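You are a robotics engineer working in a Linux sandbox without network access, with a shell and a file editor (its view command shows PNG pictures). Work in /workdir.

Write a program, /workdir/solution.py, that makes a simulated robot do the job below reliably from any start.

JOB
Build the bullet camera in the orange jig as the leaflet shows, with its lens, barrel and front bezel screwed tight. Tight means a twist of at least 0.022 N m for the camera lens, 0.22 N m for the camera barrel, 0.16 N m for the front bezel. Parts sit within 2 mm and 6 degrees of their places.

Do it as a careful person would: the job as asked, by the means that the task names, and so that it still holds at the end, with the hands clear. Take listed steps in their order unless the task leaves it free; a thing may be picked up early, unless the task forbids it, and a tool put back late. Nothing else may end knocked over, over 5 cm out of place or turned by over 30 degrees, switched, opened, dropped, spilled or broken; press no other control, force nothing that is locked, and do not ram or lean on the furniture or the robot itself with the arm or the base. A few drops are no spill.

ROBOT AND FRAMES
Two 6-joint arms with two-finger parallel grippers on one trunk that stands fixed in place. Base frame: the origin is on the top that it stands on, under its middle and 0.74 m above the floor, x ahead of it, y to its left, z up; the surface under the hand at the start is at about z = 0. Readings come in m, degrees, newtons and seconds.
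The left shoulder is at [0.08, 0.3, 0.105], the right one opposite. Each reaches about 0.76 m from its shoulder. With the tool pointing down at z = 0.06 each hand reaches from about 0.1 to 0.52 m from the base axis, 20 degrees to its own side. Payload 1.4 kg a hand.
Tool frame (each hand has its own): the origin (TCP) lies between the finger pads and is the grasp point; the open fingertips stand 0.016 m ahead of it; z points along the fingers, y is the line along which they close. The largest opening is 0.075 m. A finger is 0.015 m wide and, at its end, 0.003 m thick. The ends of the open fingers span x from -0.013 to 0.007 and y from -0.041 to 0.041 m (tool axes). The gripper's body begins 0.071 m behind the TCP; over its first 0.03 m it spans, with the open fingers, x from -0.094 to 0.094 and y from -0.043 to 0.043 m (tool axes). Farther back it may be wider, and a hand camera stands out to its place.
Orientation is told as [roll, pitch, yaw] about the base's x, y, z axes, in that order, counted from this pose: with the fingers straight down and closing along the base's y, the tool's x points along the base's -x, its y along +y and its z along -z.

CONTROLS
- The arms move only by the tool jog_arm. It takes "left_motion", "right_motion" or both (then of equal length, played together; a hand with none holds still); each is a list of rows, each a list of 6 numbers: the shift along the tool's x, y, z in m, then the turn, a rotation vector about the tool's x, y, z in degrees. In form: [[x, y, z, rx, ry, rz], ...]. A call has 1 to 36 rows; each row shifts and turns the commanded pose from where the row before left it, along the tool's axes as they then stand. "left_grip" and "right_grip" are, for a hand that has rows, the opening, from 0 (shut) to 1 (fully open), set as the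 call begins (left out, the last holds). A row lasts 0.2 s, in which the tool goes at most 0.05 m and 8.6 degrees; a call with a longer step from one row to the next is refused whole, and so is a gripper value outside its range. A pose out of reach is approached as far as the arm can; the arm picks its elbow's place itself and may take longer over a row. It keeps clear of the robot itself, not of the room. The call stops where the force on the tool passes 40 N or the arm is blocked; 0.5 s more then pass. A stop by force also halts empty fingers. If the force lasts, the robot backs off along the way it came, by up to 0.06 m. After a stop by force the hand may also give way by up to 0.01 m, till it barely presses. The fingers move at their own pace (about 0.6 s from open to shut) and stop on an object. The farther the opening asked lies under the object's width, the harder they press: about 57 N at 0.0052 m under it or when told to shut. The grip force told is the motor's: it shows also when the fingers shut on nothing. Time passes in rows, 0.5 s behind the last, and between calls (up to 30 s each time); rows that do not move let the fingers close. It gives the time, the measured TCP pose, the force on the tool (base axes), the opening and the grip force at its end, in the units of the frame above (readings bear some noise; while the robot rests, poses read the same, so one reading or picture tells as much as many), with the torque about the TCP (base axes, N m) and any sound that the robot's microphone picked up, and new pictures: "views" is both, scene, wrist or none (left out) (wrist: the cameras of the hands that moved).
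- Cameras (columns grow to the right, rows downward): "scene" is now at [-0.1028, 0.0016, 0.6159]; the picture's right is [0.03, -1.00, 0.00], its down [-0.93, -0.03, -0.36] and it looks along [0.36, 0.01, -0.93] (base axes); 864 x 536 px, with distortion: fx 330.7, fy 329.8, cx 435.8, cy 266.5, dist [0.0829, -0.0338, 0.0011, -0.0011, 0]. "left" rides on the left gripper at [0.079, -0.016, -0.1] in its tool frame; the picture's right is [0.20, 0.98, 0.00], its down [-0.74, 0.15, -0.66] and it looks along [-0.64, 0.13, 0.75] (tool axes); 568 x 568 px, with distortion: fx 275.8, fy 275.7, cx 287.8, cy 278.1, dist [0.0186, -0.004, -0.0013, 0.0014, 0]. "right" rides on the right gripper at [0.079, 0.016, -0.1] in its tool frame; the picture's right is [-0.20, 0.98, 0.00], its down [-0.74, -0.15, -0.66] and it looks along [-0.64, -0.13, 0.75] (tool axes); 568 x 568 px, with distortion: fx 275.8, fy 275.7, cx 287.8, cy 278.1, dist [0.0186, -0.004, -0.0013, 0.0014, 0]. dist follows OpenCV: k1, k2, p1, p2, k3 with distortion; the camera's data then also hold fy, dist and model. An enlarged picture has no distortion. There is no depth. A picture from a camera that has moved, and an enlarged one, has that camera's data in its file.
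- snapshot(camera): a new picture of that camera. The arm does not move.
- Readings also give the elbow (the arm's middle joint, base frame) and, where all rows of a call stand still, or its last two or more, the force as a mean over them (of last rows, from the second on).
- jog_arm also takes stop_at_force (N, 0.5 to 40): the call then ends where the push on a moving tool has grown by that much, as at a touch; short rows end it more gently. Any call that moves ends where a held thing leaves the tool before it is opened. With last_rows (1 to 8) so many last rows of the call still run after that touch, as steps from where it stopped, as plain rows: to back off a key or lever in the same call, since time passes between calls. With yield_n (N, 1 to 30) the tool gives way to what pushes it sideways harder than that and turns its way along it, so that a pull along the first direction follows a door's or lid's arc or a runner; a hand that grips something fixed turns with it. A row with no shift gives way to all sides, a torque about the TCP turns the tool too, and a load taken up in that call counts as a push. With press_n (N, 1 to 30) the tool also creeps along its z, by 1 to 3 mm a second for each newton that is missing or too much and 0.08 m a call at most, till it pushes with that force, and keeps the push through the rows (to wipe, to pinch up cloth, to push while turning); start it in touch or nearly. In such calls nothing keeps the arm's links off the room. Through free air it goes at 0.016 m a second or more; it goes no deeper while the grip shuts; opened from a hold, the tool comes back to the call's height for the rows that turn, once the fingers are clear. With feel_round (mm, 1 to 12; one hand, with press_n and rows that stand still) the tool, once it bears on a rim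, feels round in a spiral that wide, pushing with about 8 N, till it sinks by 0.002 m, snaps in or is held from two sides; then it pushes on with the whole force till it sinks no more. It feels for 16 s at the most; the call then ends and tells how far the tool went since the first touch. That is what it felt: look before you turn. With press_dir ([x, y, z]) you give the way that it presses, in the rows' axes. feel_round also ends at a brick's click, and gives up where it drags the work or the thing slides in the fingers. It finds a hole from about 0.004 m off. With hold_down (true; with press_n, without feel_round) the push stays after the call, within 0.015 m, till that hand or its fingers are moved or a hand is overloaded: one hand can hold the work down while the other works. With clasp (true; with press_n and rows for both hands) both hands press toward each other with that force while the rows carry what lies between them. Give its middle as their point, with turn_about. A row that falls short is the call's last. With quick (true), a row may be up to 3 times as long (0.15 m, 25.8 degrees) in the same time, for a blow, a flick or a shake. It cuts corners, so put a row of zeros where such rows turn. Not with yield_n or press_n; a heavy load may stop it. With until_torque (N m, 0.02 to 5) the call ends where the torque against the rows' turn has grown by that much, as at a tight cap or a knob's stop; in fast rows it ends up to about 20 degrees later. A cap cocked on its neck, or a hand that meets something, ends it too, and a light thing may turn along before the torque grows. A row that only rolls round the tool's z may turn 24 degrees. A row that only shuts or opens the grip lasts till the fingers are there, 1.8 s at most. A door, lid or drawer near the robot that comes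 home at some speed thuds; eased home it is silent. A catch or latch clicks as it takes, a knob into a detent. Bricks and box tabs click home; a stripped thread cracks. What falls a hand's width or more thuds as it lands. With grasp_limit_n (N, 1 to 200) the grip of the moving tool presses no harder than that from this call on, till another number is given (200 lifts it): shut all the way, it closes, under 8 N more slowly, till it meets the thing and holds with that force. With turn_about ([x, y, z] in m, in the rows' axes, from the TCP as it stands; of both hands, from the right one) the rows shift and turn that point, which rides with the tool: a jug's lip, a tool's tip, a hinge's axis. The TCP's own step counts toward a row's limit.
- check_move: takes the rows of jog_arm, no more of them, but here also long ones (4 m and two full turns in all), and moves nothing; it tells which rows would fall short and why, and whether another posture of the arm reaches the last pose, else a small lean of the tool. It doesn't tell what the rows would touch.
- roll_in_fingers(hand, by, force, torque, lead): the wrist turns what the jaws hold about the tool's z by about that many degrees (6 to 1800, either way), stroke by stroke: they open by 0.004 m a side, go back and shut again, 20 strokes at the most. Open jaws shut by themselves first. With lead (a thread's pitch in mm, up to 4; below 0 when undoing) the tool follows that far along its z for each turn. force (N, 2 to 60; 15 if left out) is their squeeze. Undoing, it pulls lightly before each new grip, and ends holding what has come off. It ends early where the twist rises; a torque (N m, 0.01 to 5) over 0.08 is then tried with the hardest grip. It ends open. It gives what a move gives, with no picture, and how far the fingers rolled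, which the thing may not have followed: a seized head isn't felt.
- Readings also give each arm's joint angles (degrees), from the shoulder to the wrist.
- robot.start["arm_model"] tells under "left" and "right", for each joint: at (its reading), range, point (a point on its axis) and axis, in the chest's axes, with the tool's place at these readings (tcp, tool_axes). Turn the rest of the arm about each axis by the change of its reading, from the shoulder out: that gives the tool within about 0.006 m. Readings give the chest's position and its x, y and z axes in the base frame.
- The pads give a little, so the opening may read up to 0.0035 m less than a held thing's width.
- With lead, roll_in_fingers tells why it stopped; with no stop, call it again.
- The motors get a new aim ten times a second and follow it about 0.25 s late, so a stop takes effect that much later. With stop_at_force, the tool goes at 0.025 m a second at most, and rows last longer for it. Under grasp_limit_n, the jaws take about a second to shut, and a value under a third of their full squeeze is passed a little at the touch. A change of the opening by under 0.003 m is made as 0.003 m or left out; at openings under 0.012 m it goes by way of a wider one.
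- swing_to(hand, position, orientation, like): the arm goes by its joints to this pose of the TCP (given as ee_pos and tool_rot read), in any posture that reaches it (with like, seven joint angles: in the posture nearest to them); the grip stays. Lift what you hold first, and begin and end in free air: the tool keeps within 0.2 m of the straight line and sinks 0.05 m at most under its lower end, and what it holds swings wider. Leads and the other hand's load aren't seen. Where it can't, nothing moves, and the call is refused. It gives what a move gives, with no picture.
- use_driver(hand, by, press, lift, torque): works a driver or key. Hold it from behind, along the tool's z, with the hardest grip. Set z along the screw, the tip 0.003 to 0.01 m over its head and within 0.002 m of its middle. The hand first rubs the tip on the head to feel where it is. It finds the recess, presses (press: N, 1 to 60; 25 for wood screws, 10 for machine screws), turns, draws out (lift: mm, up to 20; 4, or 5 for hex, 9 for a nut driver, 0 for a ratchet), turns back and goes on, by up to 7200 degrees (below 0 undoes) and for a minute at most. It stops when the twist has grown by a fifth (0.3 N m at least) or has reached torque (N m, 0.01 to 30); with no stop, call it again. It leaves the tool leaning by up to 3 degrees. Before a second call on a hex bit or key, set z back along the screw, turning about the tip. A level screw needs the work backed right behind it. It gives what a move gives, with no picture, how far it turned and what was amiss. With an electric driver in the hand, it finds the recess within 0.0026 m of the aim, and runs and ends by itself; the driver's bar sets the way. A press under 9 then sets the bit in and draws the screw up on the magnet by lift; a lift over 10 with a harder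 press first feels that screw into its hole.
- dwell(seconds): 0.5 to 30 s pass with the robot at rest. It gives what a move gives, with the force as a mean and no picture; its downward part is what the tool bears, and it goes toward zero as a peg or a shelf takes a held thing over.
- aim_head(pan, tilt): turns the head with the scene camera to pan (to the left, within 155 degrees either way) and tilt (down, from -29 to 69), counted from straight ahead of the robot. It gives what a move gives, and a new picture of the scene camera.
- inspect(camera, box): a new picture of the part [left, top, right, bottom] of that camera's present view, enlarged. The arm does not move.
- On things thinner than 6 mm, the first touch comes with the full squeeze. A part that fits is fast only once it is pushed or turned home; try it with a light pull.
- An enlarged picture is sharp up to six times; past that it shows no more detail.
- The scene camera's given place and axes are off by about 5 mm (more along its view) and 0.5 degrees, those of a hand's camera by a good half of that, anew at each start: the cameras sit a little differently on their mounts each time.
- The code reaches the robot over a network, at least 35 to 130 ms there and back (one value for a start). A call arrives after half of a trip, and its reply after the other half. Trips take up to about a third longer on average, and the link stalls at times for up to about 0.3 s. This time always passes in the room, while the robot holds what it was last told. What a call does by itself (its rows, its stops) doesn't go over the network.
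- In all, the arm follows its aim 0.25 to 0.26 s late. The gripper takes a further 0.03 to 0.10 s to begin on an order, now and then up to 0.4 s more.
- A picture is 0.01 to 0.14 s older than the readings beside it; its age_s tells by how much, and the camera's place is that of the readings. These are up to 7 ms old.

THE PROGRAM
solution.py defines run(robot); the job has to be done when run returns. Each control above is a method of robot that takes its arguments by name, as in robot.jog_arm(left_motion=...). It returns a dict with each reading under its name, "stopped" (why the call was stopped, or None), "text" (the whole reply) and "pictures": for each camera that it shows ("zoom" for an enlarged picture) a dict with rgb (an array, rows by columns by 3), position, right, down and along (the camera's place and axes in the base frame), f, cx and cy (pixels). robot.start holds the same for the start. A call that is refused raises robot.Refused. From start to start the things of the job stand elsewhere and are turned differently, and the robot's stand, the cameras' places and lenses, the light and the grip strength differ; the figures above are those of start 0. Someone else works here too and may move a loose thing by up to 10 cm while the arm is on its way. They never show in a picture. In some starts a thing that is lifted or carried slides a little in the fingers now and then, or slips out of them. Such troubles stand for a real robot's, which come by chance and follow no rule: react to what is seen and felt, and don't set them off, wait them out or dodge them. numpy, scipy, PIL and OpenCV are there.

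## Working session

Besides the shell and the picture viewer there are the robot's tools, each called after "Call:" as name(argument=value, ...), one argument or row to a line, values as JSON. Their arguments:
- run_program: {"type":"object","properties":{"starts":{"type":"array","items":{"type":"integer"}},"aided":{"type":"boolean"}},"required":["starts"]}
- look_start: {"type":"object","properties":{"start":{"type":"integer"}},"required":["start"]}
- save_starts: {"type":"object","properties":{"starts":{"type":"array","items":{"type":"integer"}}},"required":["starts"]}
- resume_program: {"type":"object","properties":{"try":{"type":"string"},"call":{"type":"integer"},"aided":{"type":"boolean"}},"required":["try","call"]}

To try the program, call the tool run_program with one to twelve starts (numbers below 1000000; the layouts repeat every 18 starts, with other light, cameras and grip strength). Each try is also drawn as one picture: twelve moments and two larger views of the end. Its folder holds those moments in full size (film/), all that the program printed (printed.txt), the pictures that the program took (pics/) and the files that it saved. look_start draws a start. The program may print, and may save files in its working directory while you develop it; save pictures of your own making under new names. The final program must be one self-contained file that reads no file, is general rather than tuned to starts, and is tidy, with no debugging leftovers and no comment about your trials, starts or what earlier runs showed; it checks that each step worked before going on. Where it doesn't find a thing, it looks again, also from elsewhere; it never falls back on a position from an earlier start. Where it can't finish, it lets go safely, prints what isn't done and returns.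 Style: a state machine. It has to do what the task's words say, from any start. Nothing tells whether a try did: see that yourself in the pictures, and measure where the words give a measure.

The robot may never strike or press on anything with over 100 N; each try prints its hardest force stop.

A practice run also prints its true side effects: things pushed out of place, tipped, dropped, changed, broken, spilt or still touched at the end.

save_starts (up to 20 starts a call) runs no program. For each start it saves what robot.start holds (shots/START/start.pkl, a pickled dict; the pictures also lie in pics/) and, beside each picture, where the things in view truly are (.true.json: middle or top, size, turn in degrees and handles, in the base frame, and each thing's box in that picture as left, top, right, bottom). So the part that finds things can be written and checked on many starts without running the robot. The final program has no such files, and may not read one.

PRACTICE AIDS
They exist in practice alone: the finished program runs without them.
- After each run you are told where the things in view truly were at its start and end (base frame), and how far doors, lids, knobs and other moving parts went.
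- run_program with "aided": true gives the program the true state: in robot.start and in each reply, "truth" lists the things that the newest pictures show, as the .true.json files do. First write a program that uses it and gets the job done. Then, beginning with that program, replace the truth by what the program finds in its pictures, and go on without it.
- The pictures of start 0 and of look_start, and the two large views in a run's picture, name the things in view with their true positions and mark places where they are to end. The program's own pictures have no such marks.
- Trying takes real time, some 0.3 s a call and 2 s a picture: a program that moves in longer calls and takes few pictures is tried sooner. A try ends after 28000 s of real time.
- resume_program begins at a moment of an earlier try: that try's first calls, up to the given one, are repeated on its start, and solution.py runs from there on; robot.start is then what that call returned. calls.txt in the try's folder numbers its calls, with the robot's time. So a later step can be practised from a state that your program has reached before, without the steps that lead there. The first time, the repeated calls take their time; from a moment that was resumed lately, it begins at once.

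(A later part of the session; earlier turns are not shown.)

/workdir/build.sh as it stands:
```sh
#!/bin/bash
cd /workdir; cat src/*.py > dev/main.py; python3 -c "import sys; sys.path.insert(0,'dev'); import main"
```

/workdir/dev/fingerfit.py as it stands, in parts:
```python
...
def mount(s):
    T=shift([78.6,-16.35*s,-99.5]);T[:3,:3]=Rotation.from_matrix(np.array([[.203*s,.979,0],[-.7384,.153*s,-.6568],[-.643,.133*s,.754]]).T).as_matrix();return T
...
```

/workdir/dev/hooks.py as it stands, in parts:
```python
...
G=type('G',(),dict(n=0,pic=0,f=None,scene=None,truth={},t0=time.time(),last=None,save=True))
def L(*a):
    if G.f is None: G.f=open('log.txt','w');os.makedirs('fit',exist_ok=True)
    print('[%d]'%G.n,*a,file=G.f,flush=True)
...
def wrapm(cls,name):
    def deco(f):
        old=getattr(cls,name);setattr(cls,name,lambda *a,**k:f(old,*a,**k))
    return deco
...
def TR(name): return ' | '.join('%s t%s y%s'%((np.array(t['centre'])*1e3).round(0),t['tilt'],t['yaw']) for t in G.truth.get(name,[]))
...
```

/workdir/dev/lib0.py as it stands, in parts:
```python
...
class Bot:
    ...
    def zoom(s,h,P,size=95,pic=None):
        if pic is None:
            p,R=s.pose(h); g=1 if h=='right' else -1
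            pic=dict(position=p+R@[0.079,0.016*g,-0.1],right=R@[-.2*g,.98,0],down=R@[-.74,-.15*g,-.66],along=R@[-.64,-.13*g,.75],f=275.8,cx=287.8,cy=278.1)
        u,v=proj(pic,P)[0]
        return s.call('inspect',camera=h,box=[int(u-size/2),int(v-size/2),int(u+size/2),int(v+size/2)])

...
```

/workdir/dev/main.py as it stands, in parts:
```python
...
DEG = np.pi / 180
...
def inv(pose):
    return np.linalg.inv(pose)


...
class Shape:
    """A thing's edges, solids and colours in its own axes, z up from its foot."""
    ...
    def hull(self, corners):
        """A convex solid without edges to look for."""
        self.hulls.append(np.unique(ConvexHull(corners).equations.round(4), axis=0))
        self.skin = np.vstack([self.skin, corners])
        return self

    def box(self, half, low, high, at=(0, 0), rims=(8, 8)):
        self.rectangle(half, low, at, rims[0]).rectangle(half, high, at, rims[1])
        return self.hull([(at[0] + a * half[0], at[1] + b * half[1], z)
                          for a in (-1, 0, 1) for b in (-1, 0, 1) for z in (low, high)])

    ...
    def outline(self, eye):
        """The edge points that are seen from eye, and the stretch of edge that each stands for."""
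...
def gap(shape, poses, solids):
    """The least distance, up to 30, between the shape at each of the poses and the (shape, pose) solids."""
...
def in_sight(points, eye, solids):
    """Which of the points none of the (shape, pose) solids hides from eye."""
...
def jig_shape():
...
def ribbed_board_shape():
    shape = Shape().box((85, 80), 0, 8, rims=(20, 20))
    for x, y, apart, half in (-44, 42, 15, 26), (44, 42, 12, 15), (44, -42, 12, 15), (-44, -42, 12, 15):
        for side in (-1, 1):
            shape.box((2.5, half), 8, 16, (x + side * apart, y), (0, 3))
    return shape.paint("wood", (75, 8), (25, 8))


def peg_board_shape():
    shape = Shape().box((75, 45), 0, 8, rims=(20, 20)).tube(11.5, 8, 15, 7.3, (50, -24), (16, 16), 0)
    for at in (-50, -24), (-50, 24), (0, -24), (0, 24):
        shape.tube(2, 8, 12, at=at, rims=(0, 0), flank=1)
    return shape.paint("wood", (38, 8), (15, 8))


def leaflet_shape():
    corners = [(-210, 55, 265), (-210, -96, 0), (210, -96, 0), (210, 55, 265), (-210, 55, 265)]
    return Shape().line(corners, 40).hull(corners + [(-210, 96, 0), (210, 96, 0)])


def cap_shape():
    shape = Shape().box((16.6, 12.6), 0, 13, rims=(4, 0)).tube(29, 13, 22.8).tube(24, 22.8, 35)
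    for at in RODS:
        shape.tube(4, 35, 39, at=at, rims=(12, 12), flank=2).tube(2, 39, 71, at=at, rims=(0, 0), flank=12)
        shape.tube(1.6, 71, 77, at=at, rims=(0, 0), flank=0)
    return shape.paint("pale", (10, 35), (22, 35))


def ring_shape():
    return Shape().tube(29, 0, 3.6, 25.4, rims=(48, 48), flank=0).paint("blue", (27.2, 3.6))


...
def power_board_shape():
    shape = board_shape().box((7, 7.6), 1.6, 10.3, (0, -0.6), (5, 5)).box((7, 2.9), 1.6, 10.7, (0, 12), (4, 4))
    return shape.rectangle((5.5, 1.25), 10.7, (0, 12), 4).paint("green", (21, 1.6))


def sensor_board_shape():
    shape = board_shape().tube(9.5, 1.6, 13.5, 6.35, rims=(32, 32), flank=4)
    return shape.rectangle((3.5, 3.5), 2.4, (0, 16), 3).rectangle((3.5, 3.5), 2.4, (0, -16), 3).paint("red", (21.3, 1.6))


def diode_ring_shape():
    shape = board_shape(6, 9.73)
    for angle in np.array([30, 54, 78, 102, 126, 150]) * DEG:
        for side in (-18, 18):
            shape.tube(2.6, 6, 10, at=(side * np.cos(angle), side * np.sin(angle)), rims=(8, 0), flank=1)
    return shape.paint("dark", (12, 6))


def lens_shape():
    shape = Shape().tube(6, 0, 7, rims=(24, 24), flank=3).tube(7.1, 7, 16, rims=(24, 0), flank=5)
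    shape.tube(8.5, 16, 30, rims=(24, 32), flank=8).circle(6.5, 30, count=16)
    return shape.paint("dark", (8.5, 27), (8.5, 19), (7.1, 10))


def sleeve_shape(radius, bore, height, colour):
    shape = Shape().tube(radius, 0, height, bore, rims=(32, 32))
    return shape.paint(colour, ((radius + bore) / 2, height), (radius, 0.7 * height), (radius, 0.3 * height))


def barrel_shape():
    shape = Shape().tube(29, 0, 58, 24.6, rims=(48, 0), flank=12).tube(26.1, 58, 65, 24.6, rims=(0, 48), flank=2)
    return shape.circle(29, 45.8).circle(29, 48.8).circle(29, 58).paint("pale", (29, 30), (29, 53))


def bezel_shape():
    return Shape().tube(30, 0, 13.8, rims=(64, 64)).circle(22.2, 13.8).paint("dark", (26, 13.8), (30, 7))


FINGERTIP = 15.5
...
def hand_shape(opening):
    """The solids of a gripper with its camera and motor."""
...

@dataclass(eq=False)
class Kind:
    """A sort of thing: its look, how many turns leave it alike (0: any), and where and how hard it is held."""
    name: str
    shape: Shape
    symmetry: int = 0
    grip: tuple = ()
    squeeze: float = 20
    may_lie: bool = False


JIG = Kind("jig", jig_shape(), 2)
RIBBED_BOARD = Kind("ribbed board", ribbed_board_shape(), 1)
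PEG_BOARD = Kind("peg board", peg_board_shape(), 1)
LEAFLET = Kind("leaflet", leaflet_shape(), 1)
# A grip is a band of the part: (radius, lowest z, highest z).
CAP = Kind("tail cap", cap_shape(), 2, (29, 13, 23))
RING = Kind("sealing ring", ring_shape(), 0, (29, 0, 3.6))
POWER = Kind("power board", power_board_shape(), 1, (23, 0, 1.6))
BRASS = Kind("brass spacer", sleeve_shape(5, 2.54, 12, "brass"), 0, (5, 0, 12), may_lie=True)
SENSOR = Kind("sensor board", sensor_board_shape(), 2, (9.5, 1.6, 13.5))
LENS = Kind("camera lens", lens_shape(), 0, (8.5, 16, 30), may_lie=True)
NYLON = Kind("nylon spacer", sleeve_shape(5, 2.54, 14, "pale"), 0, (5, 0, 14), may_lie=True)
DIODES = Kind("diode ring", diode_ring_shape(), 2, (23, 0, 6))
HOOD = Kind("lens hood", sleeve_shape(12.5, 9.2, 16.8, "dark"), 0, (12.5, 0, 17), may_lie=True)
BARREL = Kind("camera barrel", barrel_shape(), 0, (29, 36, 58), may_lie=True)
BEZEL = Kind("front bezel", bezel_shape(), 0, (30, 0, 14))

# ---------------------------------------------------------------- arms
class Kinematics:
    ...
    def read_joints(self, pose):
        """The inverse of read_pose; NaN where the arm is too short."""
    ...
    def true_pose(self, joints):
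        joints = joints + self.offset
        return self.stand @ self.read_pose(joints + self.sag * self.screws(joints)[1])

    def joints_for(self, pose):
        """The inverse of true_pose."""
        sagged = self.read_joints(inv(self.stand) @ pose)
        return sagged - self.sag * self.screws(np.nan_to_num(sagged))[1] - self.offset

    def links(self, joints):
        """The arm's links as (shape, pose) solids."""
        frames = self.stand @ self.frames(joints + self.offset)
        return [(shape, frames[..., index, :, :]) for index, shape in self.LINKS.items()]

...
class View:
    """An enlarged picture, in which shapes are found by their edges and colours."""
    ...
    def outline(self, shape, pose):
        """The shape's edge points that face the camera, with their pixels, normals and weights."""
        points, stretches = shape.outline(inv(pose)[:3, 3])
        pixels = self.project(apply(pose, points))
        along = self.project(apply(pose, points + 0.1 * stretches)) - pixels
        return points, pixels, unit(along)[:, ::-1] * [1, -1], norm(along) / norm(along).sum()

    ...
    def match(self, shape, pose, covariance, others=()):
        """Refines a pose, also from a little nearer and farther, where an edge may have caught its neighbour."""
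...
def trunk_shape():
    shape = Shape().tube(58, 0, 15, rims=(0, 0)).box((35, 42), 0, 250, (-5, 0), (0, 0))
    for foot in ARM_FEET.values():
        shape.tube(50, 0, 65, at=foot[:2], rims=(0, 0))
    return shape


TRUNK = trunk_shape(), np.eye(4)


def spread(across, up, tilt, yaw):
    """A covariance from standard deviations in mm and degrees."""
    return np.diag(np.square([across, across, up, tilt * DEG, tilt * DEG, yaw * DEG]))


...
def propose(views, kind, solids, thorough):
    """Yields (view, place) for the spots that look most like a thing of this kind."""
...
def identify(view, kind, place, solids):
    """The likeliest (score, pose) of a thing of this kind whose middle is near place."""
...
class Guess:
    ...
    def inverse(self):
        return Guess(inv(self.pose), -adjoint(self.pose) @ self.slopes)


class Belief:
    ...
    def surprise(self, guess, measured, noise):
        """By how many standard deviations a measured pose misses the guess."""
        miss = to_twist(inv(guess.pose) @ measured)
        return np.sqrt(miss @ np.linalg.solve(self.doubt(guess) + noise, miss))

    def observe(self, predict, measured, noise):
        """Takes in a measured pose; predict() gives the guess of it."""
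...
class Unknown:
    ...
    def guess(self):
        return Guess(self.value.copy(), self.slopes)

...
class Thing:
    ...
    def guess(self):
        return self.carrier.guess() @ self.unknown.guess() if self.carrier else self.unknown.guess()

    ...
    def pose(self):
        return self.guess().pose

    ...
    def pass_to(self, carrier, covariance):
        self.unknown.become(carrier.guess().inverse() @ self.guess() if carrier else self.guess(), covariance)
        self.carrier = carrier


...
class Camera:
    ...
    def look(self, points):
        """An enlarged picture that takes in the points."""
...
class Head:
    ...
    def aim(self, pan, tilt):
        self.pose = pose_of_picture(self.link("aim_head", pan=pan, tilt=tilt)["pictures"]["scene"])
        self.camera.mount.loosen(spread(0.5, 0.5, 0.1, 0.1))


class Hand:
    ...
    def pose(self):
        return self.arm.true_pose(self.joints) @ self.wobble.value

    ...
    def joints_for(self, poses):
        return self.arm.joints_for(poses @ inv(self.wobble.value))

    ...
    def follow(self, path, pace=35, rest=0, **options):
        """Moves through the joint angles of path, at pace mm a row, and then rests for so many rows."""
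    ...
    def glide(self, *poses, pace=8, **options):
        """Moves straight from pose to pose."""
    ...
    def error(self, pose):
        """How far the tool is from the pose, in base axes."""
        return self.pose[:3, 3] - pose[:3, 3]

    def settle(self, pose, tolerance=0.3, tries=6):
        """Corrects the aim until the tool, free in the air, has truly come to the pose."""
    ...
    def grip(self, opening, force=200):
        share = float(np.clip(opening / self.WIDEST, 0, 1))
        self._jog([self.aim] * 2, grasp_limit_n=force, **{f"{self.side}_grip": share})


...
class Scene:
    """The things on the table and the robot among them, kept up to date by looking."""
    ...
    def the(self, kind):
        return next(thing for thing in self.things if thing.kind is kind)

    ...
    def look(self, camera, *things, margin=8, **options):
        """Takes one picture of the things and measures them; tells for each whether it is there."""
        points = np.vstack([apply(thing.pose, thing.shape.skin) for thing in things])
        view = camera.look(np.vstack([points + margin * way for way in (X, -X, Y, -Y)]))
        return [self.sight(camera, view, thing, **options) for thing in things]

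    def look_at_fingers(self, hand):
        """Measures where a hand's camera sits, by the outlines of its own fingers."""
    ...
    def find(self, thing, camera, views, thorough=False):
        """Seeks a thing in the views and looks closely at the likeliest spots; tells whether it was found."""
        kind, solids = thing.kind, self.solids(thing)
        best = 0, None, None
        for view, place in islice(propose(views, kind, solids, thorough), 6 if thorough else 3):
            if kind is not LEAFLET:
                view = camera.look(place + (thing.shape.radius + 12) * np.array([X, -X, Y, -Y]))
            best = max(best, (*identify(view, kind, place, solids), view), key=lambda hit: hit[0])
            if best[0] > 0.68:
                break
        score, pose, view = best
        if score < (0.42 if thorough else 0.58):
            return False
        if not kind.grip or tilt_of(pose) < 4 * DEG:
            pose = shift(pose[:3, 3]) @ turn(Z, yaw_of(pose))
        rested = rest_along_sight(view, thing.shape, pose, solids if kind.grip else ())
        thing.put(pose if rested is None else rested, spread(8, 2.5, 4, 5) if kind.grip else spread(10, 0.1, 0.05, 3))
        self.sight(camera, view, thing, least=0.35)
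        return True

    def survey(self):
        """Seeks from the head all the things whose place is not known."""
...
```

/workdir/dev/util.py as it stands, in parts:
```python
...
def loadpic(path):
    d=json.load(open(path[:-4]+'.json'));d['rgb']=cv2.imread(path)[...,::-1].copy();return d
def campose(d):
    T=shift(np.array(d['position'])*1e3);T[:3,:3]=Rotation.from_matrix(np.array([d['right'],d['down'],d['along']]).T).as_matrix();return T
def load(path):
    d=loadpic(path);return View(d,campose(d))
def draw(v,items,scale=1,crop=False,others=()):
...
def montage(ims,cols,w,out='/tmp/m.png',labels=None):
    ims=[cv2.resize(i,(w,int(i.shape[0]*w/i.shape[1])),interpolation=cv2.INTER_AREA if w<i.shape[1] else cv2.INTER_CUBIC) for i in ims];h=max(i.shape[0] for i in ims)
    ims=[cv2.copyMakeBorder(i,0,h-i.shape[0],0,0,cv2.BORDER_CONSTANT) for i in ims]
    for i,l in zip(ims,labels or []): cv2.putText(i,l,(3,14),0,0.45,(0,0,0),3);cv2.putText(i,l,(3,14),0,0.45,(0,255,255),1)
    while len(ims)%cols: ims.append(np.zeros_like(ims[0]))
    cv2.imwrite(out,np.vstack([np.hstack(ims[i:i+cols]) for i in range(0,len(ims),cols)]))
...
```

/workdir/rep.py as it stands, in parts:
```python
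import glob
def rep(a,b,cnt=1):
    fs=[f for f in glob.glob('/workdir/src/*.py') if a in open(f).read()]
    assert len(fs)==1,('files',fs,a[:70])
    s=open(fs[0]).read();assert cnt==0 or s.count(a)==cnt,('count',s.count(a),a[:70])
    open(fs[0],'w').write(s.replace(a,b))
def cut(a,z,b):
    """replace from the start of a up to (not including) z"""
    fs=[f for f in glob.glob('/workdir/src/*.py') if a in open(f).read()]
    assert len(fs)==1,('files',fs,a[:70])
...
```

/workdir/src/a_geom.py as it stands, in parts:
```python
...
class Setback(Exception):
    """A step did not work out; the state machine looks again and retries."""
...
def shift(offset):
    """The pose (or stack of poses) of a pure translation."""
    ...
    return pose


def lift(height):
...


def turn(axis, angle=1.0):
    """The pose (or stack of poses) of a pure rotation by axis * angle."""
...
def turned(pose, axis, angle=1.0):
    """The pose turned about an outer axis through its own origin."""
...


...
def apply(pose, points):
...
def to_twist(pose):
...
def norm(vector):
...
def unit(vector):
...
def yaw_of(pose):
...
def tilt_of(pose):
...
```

View /tmp/m.png

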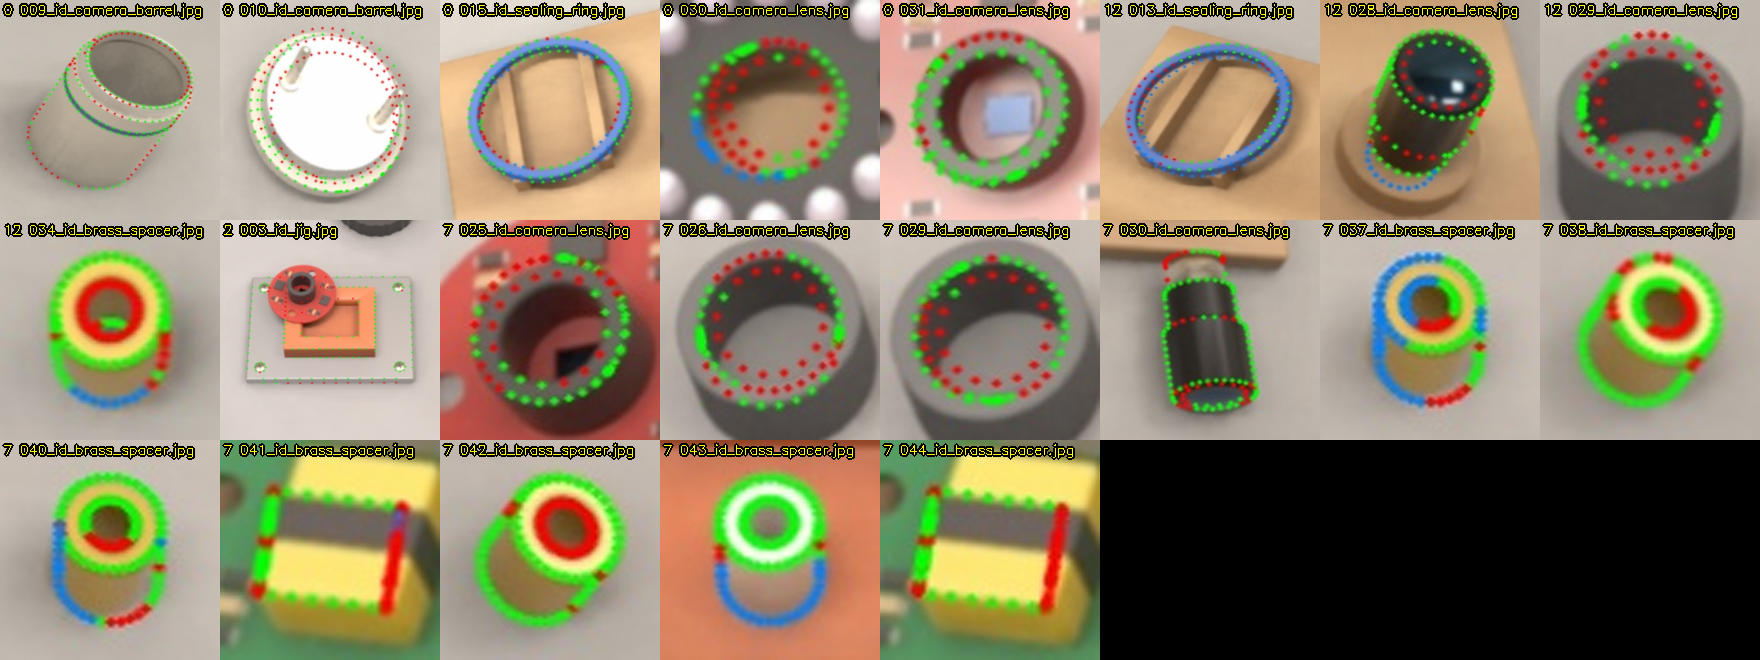

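```bash
cd /workdir && export OMP_NUM_THREADS=1 OPENBLAS_NUM_THREADS=1; rm -f /tmp/m.png; cat > t.py <<'E'
import sys; sys.path.insert(0,'dev')
from util import *
R={};ims=[]
for k in(0,2,7,12):
    F=pickle.load(open(f'runs/012_start{k}/found.pkl','rb'));D=[loadpic(f) for f in sorted(glob.glob(f'runs/012_start{k}/pics/*zoom.png'))[7:]]
    for kind,(n,f,T,m) in zip(Scene.KINDS,F):
        if not kind.grip or(kind is LENS and k in(0,7)): continue
        def off(d):
            p=apply(inv(campose(d)),m)[0];return norm(p[:2]/p[2]*d['f']+[d['cx']-432,d['cy']-269])
        d=min(D,key=off);v=View(d,campose(d));row=[]
        for g,mu in((1,.6),(1,.3),(2.2,.6),(2.2,.3)):
            im=cv2.GaussianBlur(((d['rgb']/255.)**g*255).astype(np.float32),(0,0),1.);v.muted=mu*im+(1-mu)*(im@np.float32([.3,.59,.11]))[...,None]
            fit=v.match(kind.shape,inv(v.pose)@T,spread(30,30,5,5));row+=[fit.score*100,100*(norm(fit.pose[:3,3])/norm((inv(v.pose)@T)[:3,3])-1)]
        R.setdefault(n,[]).append(row)
        if kind in(BRASS,BARREL) and k in(0,7): ims.append(draw(v,[(kind.shape,fit.pose)],6 if kind is BRASS else 2,True))
for n,r in R.items(): print('%14s'%n,np.mean(r,0)[::2].round(0),np.mean(r,0)[1::2].round(1),np.std(r,0)[1::2].round(1))
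f5=sorted(glob.glob('runs/005_start10/pics/*zoom.png'));f4=sorted(glob.glob('runs/004_start10/pics/*zoom.png'))
ims+=[draw(load(f),[]) for f in(f4[1],f5[18])]
montage(ims,4,450)
E
python3 t.py
```

```text
 camera barrel [66. 65. 69. 67.] [0.7 0.7 0.1 0.4] [1.6 1.6 1.4 1.8]
      tail cap [72. 70. 70. 70.] [ 1.3  1.7 -0.2 -0.2] [1.4 2.  1.4 1.4]
  sealing ring [79. 79. 76. 79.] [-0.3 -0.4 -0.2 -0.8] [1.1 1.1 1.2 0.8]
   power board [75. 63. 63. 61.] [-0.9  0.2  0.1  0.1] [0.7 1.4 1.4 1.3]
    diode ring [70. 70. 68. 69.] [-0.4 -0.9 -0.4  0.2] [0.5 1.2 0.4 0.8]
  sensor board [67. 68. 67. 67.] [ 0.6  0.4 -0.2  0.6] [0.4 0.6 1.3 0.7]
   front bezel [67. 67. 67. 68.] [0.9 1.  0.5 0.6] [0.3 0.3 0.3 0.3]
     lens hood [55. 57. 56. 56.] [ 0.4  1.2 -1.2 -1.2] [0.5 0.9 2.6 2.5]
  brass spacer [54. 54. 61. 61.] [2.1 1.7 4.2 4.9] [2.9 2.2 2.7 3.5]
  nylon spacer [41. 41. 43. 42.] [0.8 0.8 1.2 1.1] [1.1 1.  1.4 1.3]
   camera lens [26. 26. 21. 21.] [-3.1 -2.8 -2.4 -2.6] [1.7 1.7 0.6 0.6]
```

View /tmp/m.png

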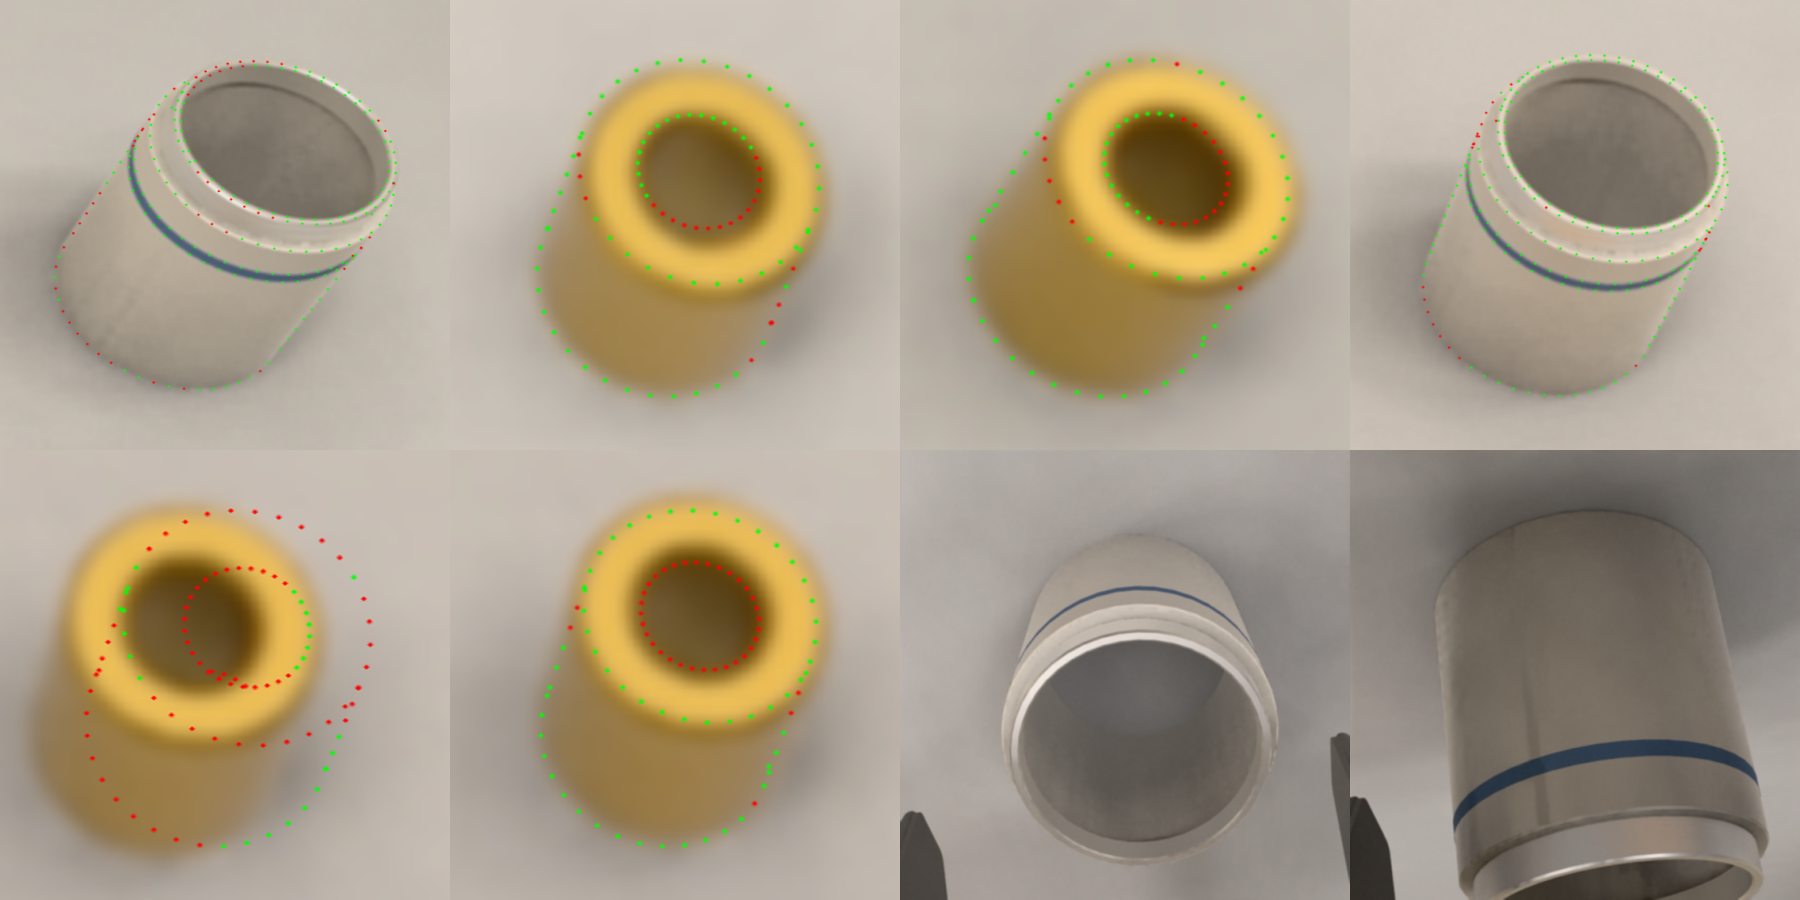

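```bash
cd /workdir && python3 - <<'E'
from rep import *
cut("@dataclass(eq=False)\nclass Kind",None,'''@dataclass(eq=False)
class Kind:
    """A sort of thing, and for a part how it is held."""
    name: str
    shape: Shape
    symmetry: int = 0       # in how many turns about its axis it looks the same; 0: in any
    grip: tuple = ()        # radius and height where it is held, and how far the fingertips go past there
    squeeze: float = 20     # newtons
    may_lie: bool = False


JIG = Kind("jig", jig_shape(), 2)
RIBBED_BOARD = Kind("ribbed board", ribbed_board_shape(), 1)
PEG_BOARD = Kind("peg board", peg_board_shape(), 1)
LEAFLET = Kind("leaflet", leaflet_shape(), 1)
CAP = Kind("tail cap", cap_shape(), 2, (29, 18, 6), 30)
RING = Kind("sealing ring", ring_shape(), 0, (29, 1.8, 5), 3)
POWER = Kind("power board", power_board_shape(), 1, (23, 0.8, 4.5))
BRASS = Kind("brass spacer", sleeve_shape(5, 2.85, 12, "brass"), 0, (5, 7.5, 4.5), may_lie=True)
SENSOR = Kind("sensor board", sensor_board_shape(), 2, (9.5, 9, 4.5))
LENS = Kind("camera lens", lens_shape(), 0, (8.5, 24, 5.5), may_lie=True)
NYLON = Kind("nylon spacer", sleeve_shape(5, 2.54, 14, "pale"), 0, (5, 8.5, 5), may_lie=True)
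DIODES = Kind("diode ring", diode_ring_shape(), 2, (23, 3, 6))
HOOD = Kind("lens hood", sleeve_shape(12.5, 9.2, 16.8, "dark"), 0, (12.5, 12, 5), 5, may_lie=True)
BARREL = Kind("camera barrel", barrel_shape(), 0, (29, 48, 9), may_lie=True)
BEZEL = Kind("front bezel", bezel_shape(), 0, (30, 8.5, 5.5))

''')
rep("TRUNK = trunk_shape(), np.eye(4)","TRUNK = trunk_shape(), np.eye(4)\nTABLE = Shape().box((2000, 2000), -200, 0), np.eye(4)")
rep("""        for view, place in islice(propose(views, kind, solids, thorough), 6 if thorough else 3):
            if kind is not LEAFLET:
                view = camera.look(place + (thing.shape.radius + 12) * np.array([X, -X, Y, -Y]))
            best = max(best, (*identify(view, kind, place, solids), view), key=lambda hit: hit[0])
            if best[0] > 0.68:
                break
""","""        parts = [(Shape().hull(other.shape.skin), other.pose) for other in self.things
                 if other.found and other.kind.grip and other is not thing and other.shape.radius > 0.9 * kind.shape.radius]

        def on_a_part(view, place):
            eye = view.pose[:3, 3]
            return not in_sight(np.array([2 * place - eye]), eye, parts)[0]

        spots = (spot for spot in propose(views, kind, solids, thorough) if thorough or not on_a_part(*spot))
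        for view, place in islice(spots, 8 if thorough else 3):
            if kind is not LEAFLET:
                view = camera.look(place + (thing.shape.radius + 12) * np.array([X, -X, Y, -Y]))
            score, pose = identify(view, kind, place, solids)
            score *= 0.65 if on_a_part(view, place) else 1
            best = max(best, (score, pose, view), key=lambda hit: hit[0])
            if score > 0.6:
                break
""")
rep("(0.42 if thorough else 0.58)","(0.45 if thorough else 0.55)")
rep("""        score, pose, view = best
""","""        score, pose, view = best
""")
E
cat > src/i_plan.py <<'E'

# ---------------------------------------------------------------- planning

AZIMUTHS = np.arange(0, 360, 15) * DEG
PITCHES = np.array([0, 7, -7, 14, -14, 22, -22, 30, -30, 40, -40, 50, -50, 58, -58]) * DEG
SHALLOWER = np.array([0, 1.5])
PLAY = 4  # between a part and each open finger


@cache
def grasps(kind):
    """The tool poses, in a part's axes, that hold it: by azimuth, pitch and depth."""
    _, height, past = kind.grip
    return (lift(height) @ turn(Z, AZIMUTHS)[:, None, None] @ turn(Y, np.pi + PITCHES)[:, None]
            @ lift(past - FINGERTIP - SHALLOWER))


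@dataclass
class Move:
    """How a part gets from where it is to a goal."""
    cost: float
    hand: Hand
    grasp: np.ndarray
    goal: np.ndarray


class Planner:
    """Chooses grasps, viewpoints and ways that keep the arms clear of everything known."""

    def __init__(self, scene):
        self.scene = scene
        self.random = np.random.default_rng(0)

    def clearance(self, hand, joints, solids=None):
        """The room around a hand, its load and its forearm at each set of joint angles."""
        solids = solids or self.scene.solids(hand, hand.load) + [TABLE]
        poses = hand.arm.true_pose(joints)
        bodies = [(hand.shape, poses)] + hand.arm.links(joints)[1:]
        if hand.load:
            bodies.append((hand.load.shape, poses @ hand.load.unknown.value))
        return np.min([gap(shape, where, solids) for shape, where in bodies], axis=0)

    @staticmethod
    def raised(hand, pose, height):
        """The pose, with the fingertips and their load at least that high, leaning as far as the arm needs."""
        lowest = apply(pose, hand.shape.skin)[:, 2].min()
        if hand.load:
            lowest = min(lowest, apply(pose @ hand.load.unknown.value, hand.load.shape.skin)[:, 2].min())
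        pose = lift(max(0.0, height - lowest)) @ pose
        leans = turned(pose, unit(np.cross(pose[:3, 3] - hand.arm.foot, Z)), np.arange(0, 70, 3) * DEG)
        return leans[np.minimum(hand.arm.slack(leans), 2 * DEG).argmax()]

    def route(self, hand, goal, solids):
        """Joint angles that lead a hand to the goal pose, over and round the solids."""
        start, end = hand.arm.read_joints(hand.aim), hand.joints_for(goal)
        if not np.isfinite(end).all():
            raise Setback("a pose is out of reach")
        short = norm(hand.error(goal)[:2]) < 50
        best = -np.inf, None
        for attempt, height in enumerate([0] * int(short) + [85, 120, 160] + [130] * 25):
            vias = [hand.joints_for(self.raised(hand, pose, height)) for pose in (hand.pose, goal)]
            if attempt > 3:
                vias.insert(1, np.mean(vias, 0) + self.random.normal(0, [15, 15, 15, 10, 5, 30]) * DEG)
            corners = np.clip([start, *vias, end], *hand.arm.LIMITS)
            if not np.isfinite(corners).all():
                continue
            path = np.concatenate([np.linspace(a, b, 2 + int(abs(b - a).max() / DEG / 2))
                                   for a, b in zip(corners, corners[1:])])
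            room = self.clearance(hand, path, solids)
            places = hand.arm.true_pose(path)[:, :3, 3]
            needed = np.minimum(18, np.minimum(room[0] - 1 + 0.15 * np.maximum(norm(places - places[0]) - 30, 0),
                                               room[-1] - 1 + 0.15 * np.maximum(norm(places - places[-1]) - 30, 0)))
            best = max(best, ((room - needed).min(), path), key=lambda way: way[0])
            if best[0] >= 0:
                break
        if best[0] < -8:
            raise Setback("no free way was found")
        return best[1]

    def viewpoint(self, hand, things, distance, direction=None, avoid=None):
        """A tool pose from which the hand's camera sees the things well.

        It looks from about that distance, from the given direction, or across the direction to avoid.
        """
        count = 6000
        middle = np.mean([thing.middle for thing in things], 0)
        yaw, pitch, roll = (self.random.uniform(-1, 1, (count, 3)) * [180, 45, 20] * DEG).T
        poses = turn(Z, yaw) @ turn(Y, np.pi + pitch) @ turn(X, roll)
        sight = unit(np.c_[self.random.uniform([-0.5, -0.7], [0.5, 0.1], (count, 2)), np.ones(count)])
        sight = sight * distance * self.random.uniform(0.9, 1.7, (count, 1))
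        poses[:, :3, 3] = middle - apply(poses @ hand.camera.mount.value, sight[:, None])[:, 0]
        poses = poses[(hand.arm.slack(poses) > 5 * DEG) & (poses[:, 2, 3] > 75)]
        poses = np.concatenate([[hand.pose], poses])
        eyes = (poses @ hand.camera.mount.value)[:, :3, 3]
        cost = norm(eyes - middle) / distance + 0.1 * norm(hand.joints_for(poses) - hand.joints)
        if direction is not None:
            cost += 2 * norm(unit(eyes - middle) - unit(direction))
        if avoid is not None:
            cost += 1.5 * (unit(eyes - middle) @ unit(avoid)) ** 2
            cost[0] -= 0.3
        order = np.argsort(cost)[:150]
        order = order[self.clearance(hand, hand.joints_for(poses[order])) > 28][:40]
        if not len(order):
            raise Setback("no place to look from was found")
        for thing in things:
            solids, pose = self.scene.solids(hand, thing), thing.pose
            for index in order:
                points = apply(pose, thing.shape.outline(apply(inv(pose), eyes[index])[0])[0])
                seen = in_sight(points, eyes[index], solids + [(hand.shape, poses[index])])
                cost[index] += 3 * (1 - seen.mean()) / len(things)
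        return poses[order[cost[order].argmin()]]

    def _costs(self, hand, part, pose, rise, solids):
        """What speaks against each grasp of the part at this pose, from which it has to rise so far."""
        tools = pose @ grasps(part.kind)
        slack = np.minimum(hand.arm.slack(tools), hand.arm.slack(lift(rise) @ tools)) / DEG
        lean = (np.pi - tilt_of(tools)) / DEG
        usable = (slack > 2) & (lean < 62)
        joints = hand.arm.joints_for(tools[usable])
        room = gap(hand_shape(round(2 * (part.kind.grip[0] + PLAY))), tools[usable], solids)
        for shape, frames in hand.arm.links(joints)[1:]:
            room = np.minimum(room, gap(shape, frames, solids) - 5)
        cost = np.full(usable.shape, np.inf)
        cost[usable] = np.where(room > 0.8, 6 / np.clip(room, 0.8, 8), np.inf) + 0.3 * joints[:, 5] ** 2
        return cost + lean / 15 + 3 / np.clip(slack, 2, 12) + SHALLOWER / 2

    def move(self, part, start, goal, rise):
        """The best Move of a part from start to goal, which it has to come down to by rise."""
        solids = self.scene.solids(part, *self.scene.hands) + [TABLE]
        count = len(AZIMUTHS)
        twists = range(0, count, count // (part.kind.symmetry or count))
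        best = Move(np.inf, None, None, None)
        for hand in self.scene.hands:
            pick, place = self._costs(hand, part, start, 25, solids), self._costs(hand, part, goal, rise, solids)
            for twist in twists:
                cost = pick + np.roll(place, -twist, axis=0)
                index = np.unravel_index(cost.argmin(), cost.shape)
                if cost[index] < best.cost:
                    best = Move(cost[index], hand, grasps(part.kind)[index], goal @ turn(Z, AZIMUTHS[twist]))
        return best

E
cat > src/j_job.py <<'E'

# ---------------------------------------------------------------- the job

@dataclass
class Step:
    """One part's place in the camera, in the tail cap's axes."""
    kind: Kind
    guide: Kind             # what it is centred on
    x: float
    seat: float             # the height of its foot when it is home
    entry: float            # the height of its foot when it first meets its guide
    drop: float = 0         # how far above its seat the fingers have to let go


STEPS = (Step(CAP, JIG, 0, 0, 8),
         Step(RING, CAP, 0, 22.8, 35, 4.5),
         Step(POWER, CAP, 0, 39, 77, 1),
         Step(BRASS, CAP, -17, 40.6, 77),
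         Step(BRASS, CAP, 17, 40.6, 77),
         Step(SENSOR, CAP, 0, 52.6, 77),
         Step(LENS, SENSOR, 0, 64, 66.1),
         Step(NYLON, CAP, -17, 54.2, 77),
         Step(NYLON, CAP, 17, 54.2, 77),
         Step(DIODES, CAP, 0, 68.2, 90),
         Step(HOOD, LENS, 0, 74.2, 90),
         Step(BARREL, CAP, 0, 33, 92),
         Step(BEZEL, BARREL, 0, 89, 92))
POCKET_FLOOR = 10


class Job:
    PARKED = np.array([75, -10, 105, 82, 0, 0]) * DEG

    def __init__(self, robot):
        self.scene = Scene(robot)
        self.planner = Planner(self.scene)

    def other(self, hand):
        return next(other for other in self.scene.hands if other is not hand)

    def travel(self, hand, goal, rest=2):
        """Takes a hand through the air to a pose, after sending the other one out of its way."""
        other = self.other(hand)
        path = self.planner.route(hand, goal, self.scene.solids(hand, other, hand.load) + [TABLE])
        if self.planner.clearance(hand, path, other.solids()).min() < 25:
            self.park(other)
        stopped = hand.follow(path, rest=rest)
        if stopped:
            raise Setback(f"the {hand.side} arm was stopped: {stopped}")

    def park(self, hand):
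        goal = hand.arm.true_pose(self.PARKED * [hand.outward, 1, 1, 1, 1, 1])
        if norm(hand.error(goal)) > 10:
            hand.follow(self.planner.route(hand, goal, self.scene.solids(hand, hand.load) + [TABLE]))

    def start(self):
        for hand in self.scene.hands:
            hand.follow(np.array([hand.joints, self.PARKED * [hand.outward, 1, 1, 1, 1, 1]]))
        self.scene.head.aim(0, 58)
        self.scene.survey()

    def calibrate(self):
        scene = self.scene
        jig = scene.the(JIG)
        for hand in scene.hands:
            hand.grip(50)
            boards = [scene.the(kind) for kind in (RIBBED_BOARD, PEG_BOARD) if scene.the(kind).found]
            board = min(boards or [jig], key=lambda thing: norm(thing.middle - hand.arm.foot))
            fingers = 0
            for thing, distance, swing in (jig, 270, 0), (board, 250, -50), (board, 230, 50), (jig, 210, 70), (jig, 210, -70):
                direction = apply(turn(Z, swing * DEG), unit(hand.arm.foot - thing.middle))[0] + 2 * Z
                self.travel(hand, self.planner.viewpoint(hand, [thing], distance, direction))
                if fingers < 2:
                    fingers += scene.look_at_fingers(hand)
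                doubt = scene.belief.doubt(hand.camera.guess().inverse() @ thing.guess())
                scene.look(hand.camera, thing, margin=8 + 2 * np.sqrt(np.trace(doubt[:3, :3])))
            hand.grip(hand.WIDEST)
            self.park(hand)

    def goal(self, step, height):
        """The pose of the step's part with its foot at this height of the camera."""
        scene = self.scene
        if step.kind is CAP:
            return scene.the(JIG).pose @ lift(POCKET_FLOOR + height)
        base = scene.the(CAP).pose
        base = base @ turn(Z, 0 if base[0, 1] > 0 else np.pi)
        centre = apply(inv(base), scene.the(step.guide).middle)[0] * (step.guide is not CAP)
        return base @ shift([centre[0] + step.x, centre[1], height])

    def level(self, part):
        """Takes a part that looks upright to be so."""
        belief, pose = self.scene.belief, part.pose
        upright = shift(part.middle) @ turn(Z, yaw_of(pose)) @ shift(-part.shape.middle)
        noise = spread(1000, 1000, 0.15, 1000)
        if tilt_of(pose) < 5 * DEG and belief.surprise(part.guess(), upright, noise) < 4:
            belief.observe(part.guess, upright, noise)

    def pick(self, part, move):
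        scene, hand = self.scene, move.hand
        top = apply(part.pose, part.shape.skin)[:, 2].max()
        self.travel(hand, self.planner.raised(hand, part.pose @ move.grasp, top + 15))
        if not scene.look(hand.camera, part, margin=12, reach=10)[0]:
            raise Setback(f"the {part.kind.name} is not where it was")
        self.level(part)
        hand.grip(2 * (part.kind.grip[0] + PLAY))
        tool = part.pose @ move.grasp
        hand.glide(self.planner.raised(hand, tool, top + 8), lift(8) @ tool, pace=10)
        hand.glide(tool, pace=3)
        hand.settle(tool, 0.6, 2)
        hand.grip(0, part.kind.squeeze)
        part.pass_to(hand, spread(0.7, 0.4, 1, 1))
        hand.load = part
        hand.glide(lift(22) @ tool, pace=6, rest=1)
        scene.look(hand.camera, part, least=0.35)

    def holding(self, hand, goal):
        """The tool pose that puts the hand's load at the goal, in the turn nearest to its present one."""
        part = hand.load
        twist = yaw_of(inv(goal) @ part.pose)
        if part.kind.symmetry:
            twist = np.round(twist * part.kind.symmetry / (2 * np.pi)) * 2 * np.pi / part.kind.symmetry
        return goal @ turn(Z, twist) @ inv(part.unknown.value)

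    def hover(self, part, move, step):
        scene, hand = self.scene, move.hand
        guide, watcher = scene.the(step.guide), self.other(hand)
        above = max(step.entry, 77 * (step.kind is not CAP)) + 10 - step.seat - step.drop
        self.travel(hand, self.planner.raised(hand, lift(above) @ move.goal @ inv(part.unknown.value), 0))
        scene.look(hand.camera, guide, part, least=0.35)
        hand.glide(self.holding(hand, self.goal(step, step.entry + 4)), pace=5)
        self.travel(watcher, self.planner.viewpoint(watcher, [guide, part], 250,
                                                    avoid=hand.camera.guess().pose[:3, 3] - part.middle))
        for camera in hand.camera, watcher.camera:
            scene.look(camera, guide, part, least=0.35)

    def release(self, hand, carrier):
        part = hand.load
        hand.grip(2 * (part.kind.grip[0] + PLAY))
        part.pass_to(carrier, spread(0.7, 3, 1.5, 1.5))
        hand.load = None

E
./build.sh; cat >> dev/hooks.py <<'E'
def checkpoint(job,name,**extra):
    link=job.scene.link;r=link.robot;link.robot=None;link.readings.pop('pictures',None)
    pickle.dump((job,extra,G.n),open(name+'.pkl','wb'));link.robot=r;L('CHECKPOINT',name)
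def restore(path,robot):
    job,extra,G.n=pickle.load(open(path,'rb'));job.scene.link.robot=robot;job.scene.link.readings.update(robot.start)
    K={k.name:k for k in Scene.KINDS}
    for t in job.scene.things: t.kind=K[t.kind.name];t.shape=t.kind.shape
    return job,extra
@wrapm(Hand,'settle')
def _(old,s,pose,*a,**k):
    n=G.n;r=old(s,pose,*a,**k);L(' settled',G.n-n,s.error(pose).round(2));return r
@wrapm(Planner,'move')
def _(old,s,part,start,goal,*a,**k):
    t=time.time();m=old(s,part,start,goal,*a,**k)
    L('plan',part.kind.name,'%.1f %.1fs'%(m.cost,time.time()-t),m.hand and(m.hand.side,'lean %.0f'%(180-tilt_of(m.grasp)/DEG),*[str((m.hand.joints_for(T@m.grasp)/DEG).round()) for T in(start,m.goal)]));return m
E
cat > solution.py <<'E'
import sys; sys.path.insert(0,'/workdir/dev')
from hooks import *
def run(robot):
    j=Job(robot);s=j.scene;j.start();checkpoint(j,'survey');j.calibrate()
    for h in s.hands: L(h.side,h.arm.offset/DEG,h.arm.sag/DEG*100,to_twist(h.arm.stand)/U)
    checkpoint(j,'cal')
    for i,st in enumerate(STEPS[:3]):
        part=s.the(st.kind);m=j.planner.move(part,part.pose,j.goal(st,st.seat+st.drop),st.entry+6-st.seat);h=m.hand
        j.pick(part,m);L('TRUTH',TR(st.kind.name));j.hover(part,m,st);L('TRUTH',TR(st.kind.name),TR('tail cap'))
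        h.settle(j.holding(h,j.goal(st,st.entry+1.5)))
        for z in list(np.arange(st.entry-2,st.seat+st.drop,-4))+[st.seat+st.drop]:
            T=j.holding(h,j.goal(st,z));h.glide(T,pace=1.5);L('z',z,h.error(T))
            if h.error(T)[2]>4: break
        j.release(h,None);h.glide(j.planner.raised(h,h.pose,100),rest=2)
        for c in h.camera,j.other(h).camera: s.look(c,s.the(st.guide),part)
        L('TRUTH',TR(st.kind.name));checkpoint(j,'s%d'%i)
E
```

```text
(no output)
```

Call:
run_program(
  starts=[10],
  aided=true,
)

```text
start 10: the program crashed; ended at 132 s after 70 calls; force stops 0; side effects: cam tail is still touched; picture: runs/013_start10/film.png
truly, at the start (base frame, m): tail cap middle [0.389, -0.106, 0.039], turned -26.0 degrees; sealing ring middle [0.296, 0.307, 0.018], turned -96.0 degrees; power board middle [0.204, 0.228, 0.021], turned -96.0 degrees; sensor board middle [0.375, 0.039, 0.007], turned -68.0 degrees; diode ring middle [0.287, 0.219, 0.019], turned -96.0 degrees; lens hood middle [0.207, 0.08, 0.009], turned 81.0 degrees; brass spacer middle [0.111, -0.101, 0.006], turned 99.0 degrees; nylon spacer middle [0.214, 0.018, 0.007], turned -37.0 degrees; brass spacer middle [0.14, 0.084, 0.006], turned -100.0 degrees; nylon spacer middle [0.457, -0.108, 0.007], turned 22.0 degrees; camera lens middle [0.241, -0.179, 0.024], turned 87.0 degrees; camera barrel middle [0.407, -0.207, 0.033], turned 78.0 degrees; front bezel middle [0.413, 0.163, 0.007], turned -17.0 degrees; ribbed parts board middle [0.25, 0.268, 0.008], turned -96.0 degrees; leaflet middle [0.581, 0.139, 0.133], turned -88.0 degrees; peg board middle [0.268, -0.13, 0.008], turned -93.0 degrees
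truly, at the end (base frame, m): tail cap middle [0.28, 0.078, 0.055], turned 90.0 degrees; sealing ring middle [0.296, 0.307, 0.018], turned -96.0 degrees; power board middle [0.204, 0.228, 0.021], turned -96.0 degrees; sensor board middle [0.375, 0.039, 0.007], turned -68.0 degrees; diode ring middle [0.287, 0.219, 0.019], turned -96.0 degrees; lens hood middle [0.207, 0.08, 0.009], turned 81.0 degrees; brass spacer middle [0.111, -0.101, 0.006], turned 99.0 degrees; nylon spacer middle [0.214, 0.018, 0.007], turned -37.0 degrees; brass spacer middle [0.14, 0.084, 0.006], turned -100.0 degrees; front bezel middle [0.413, 0.163, 0.007], turned -17.0 degrees; orange fuse middle [0.246, 0.492, 0.017], turned -90.0 degrees; ribbed parts board middle [0.25, 0.268, 0.008], turned -96.0 degrees; peg board middle [0.268, -0.13, 0.008], turned -93.0 degrees; fuse stand middle [0.278, 0.555, 0.008], turned -90.0 degrees; output plug middle [0.31, 0.492, 0.019], turned -90.0 degrees; output plug middle [0.31, 0.534, 0.019], turned -90.0 degrees
Traceback (most recent call last):
  File "solution.py", line 9, in run
    j.pick(part,m);L('TRUTH',TR(st.kind.name));j.hover(part,m,st);L('TRUTH',TR(st.kind.name),TR('tail cap'))
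                                               ~~~~~~~^^^^^^^^^^^
  File "/workdir/dev/main.py", line 1435, in hover
    self.travel(watcher, self.planner.viewpoint(watcher, [guide, part], 250,
                         ~~~~~~~~~~~~~~~~~~~~~~^^^^^^^^^^^^^^^^^^^^^^^^^^^^^
  File "/workdir/dev/main.py", line 1267, in viewpoint
    raise Setback("no place to look from was found")
main.Setback: no place to look from was found
```

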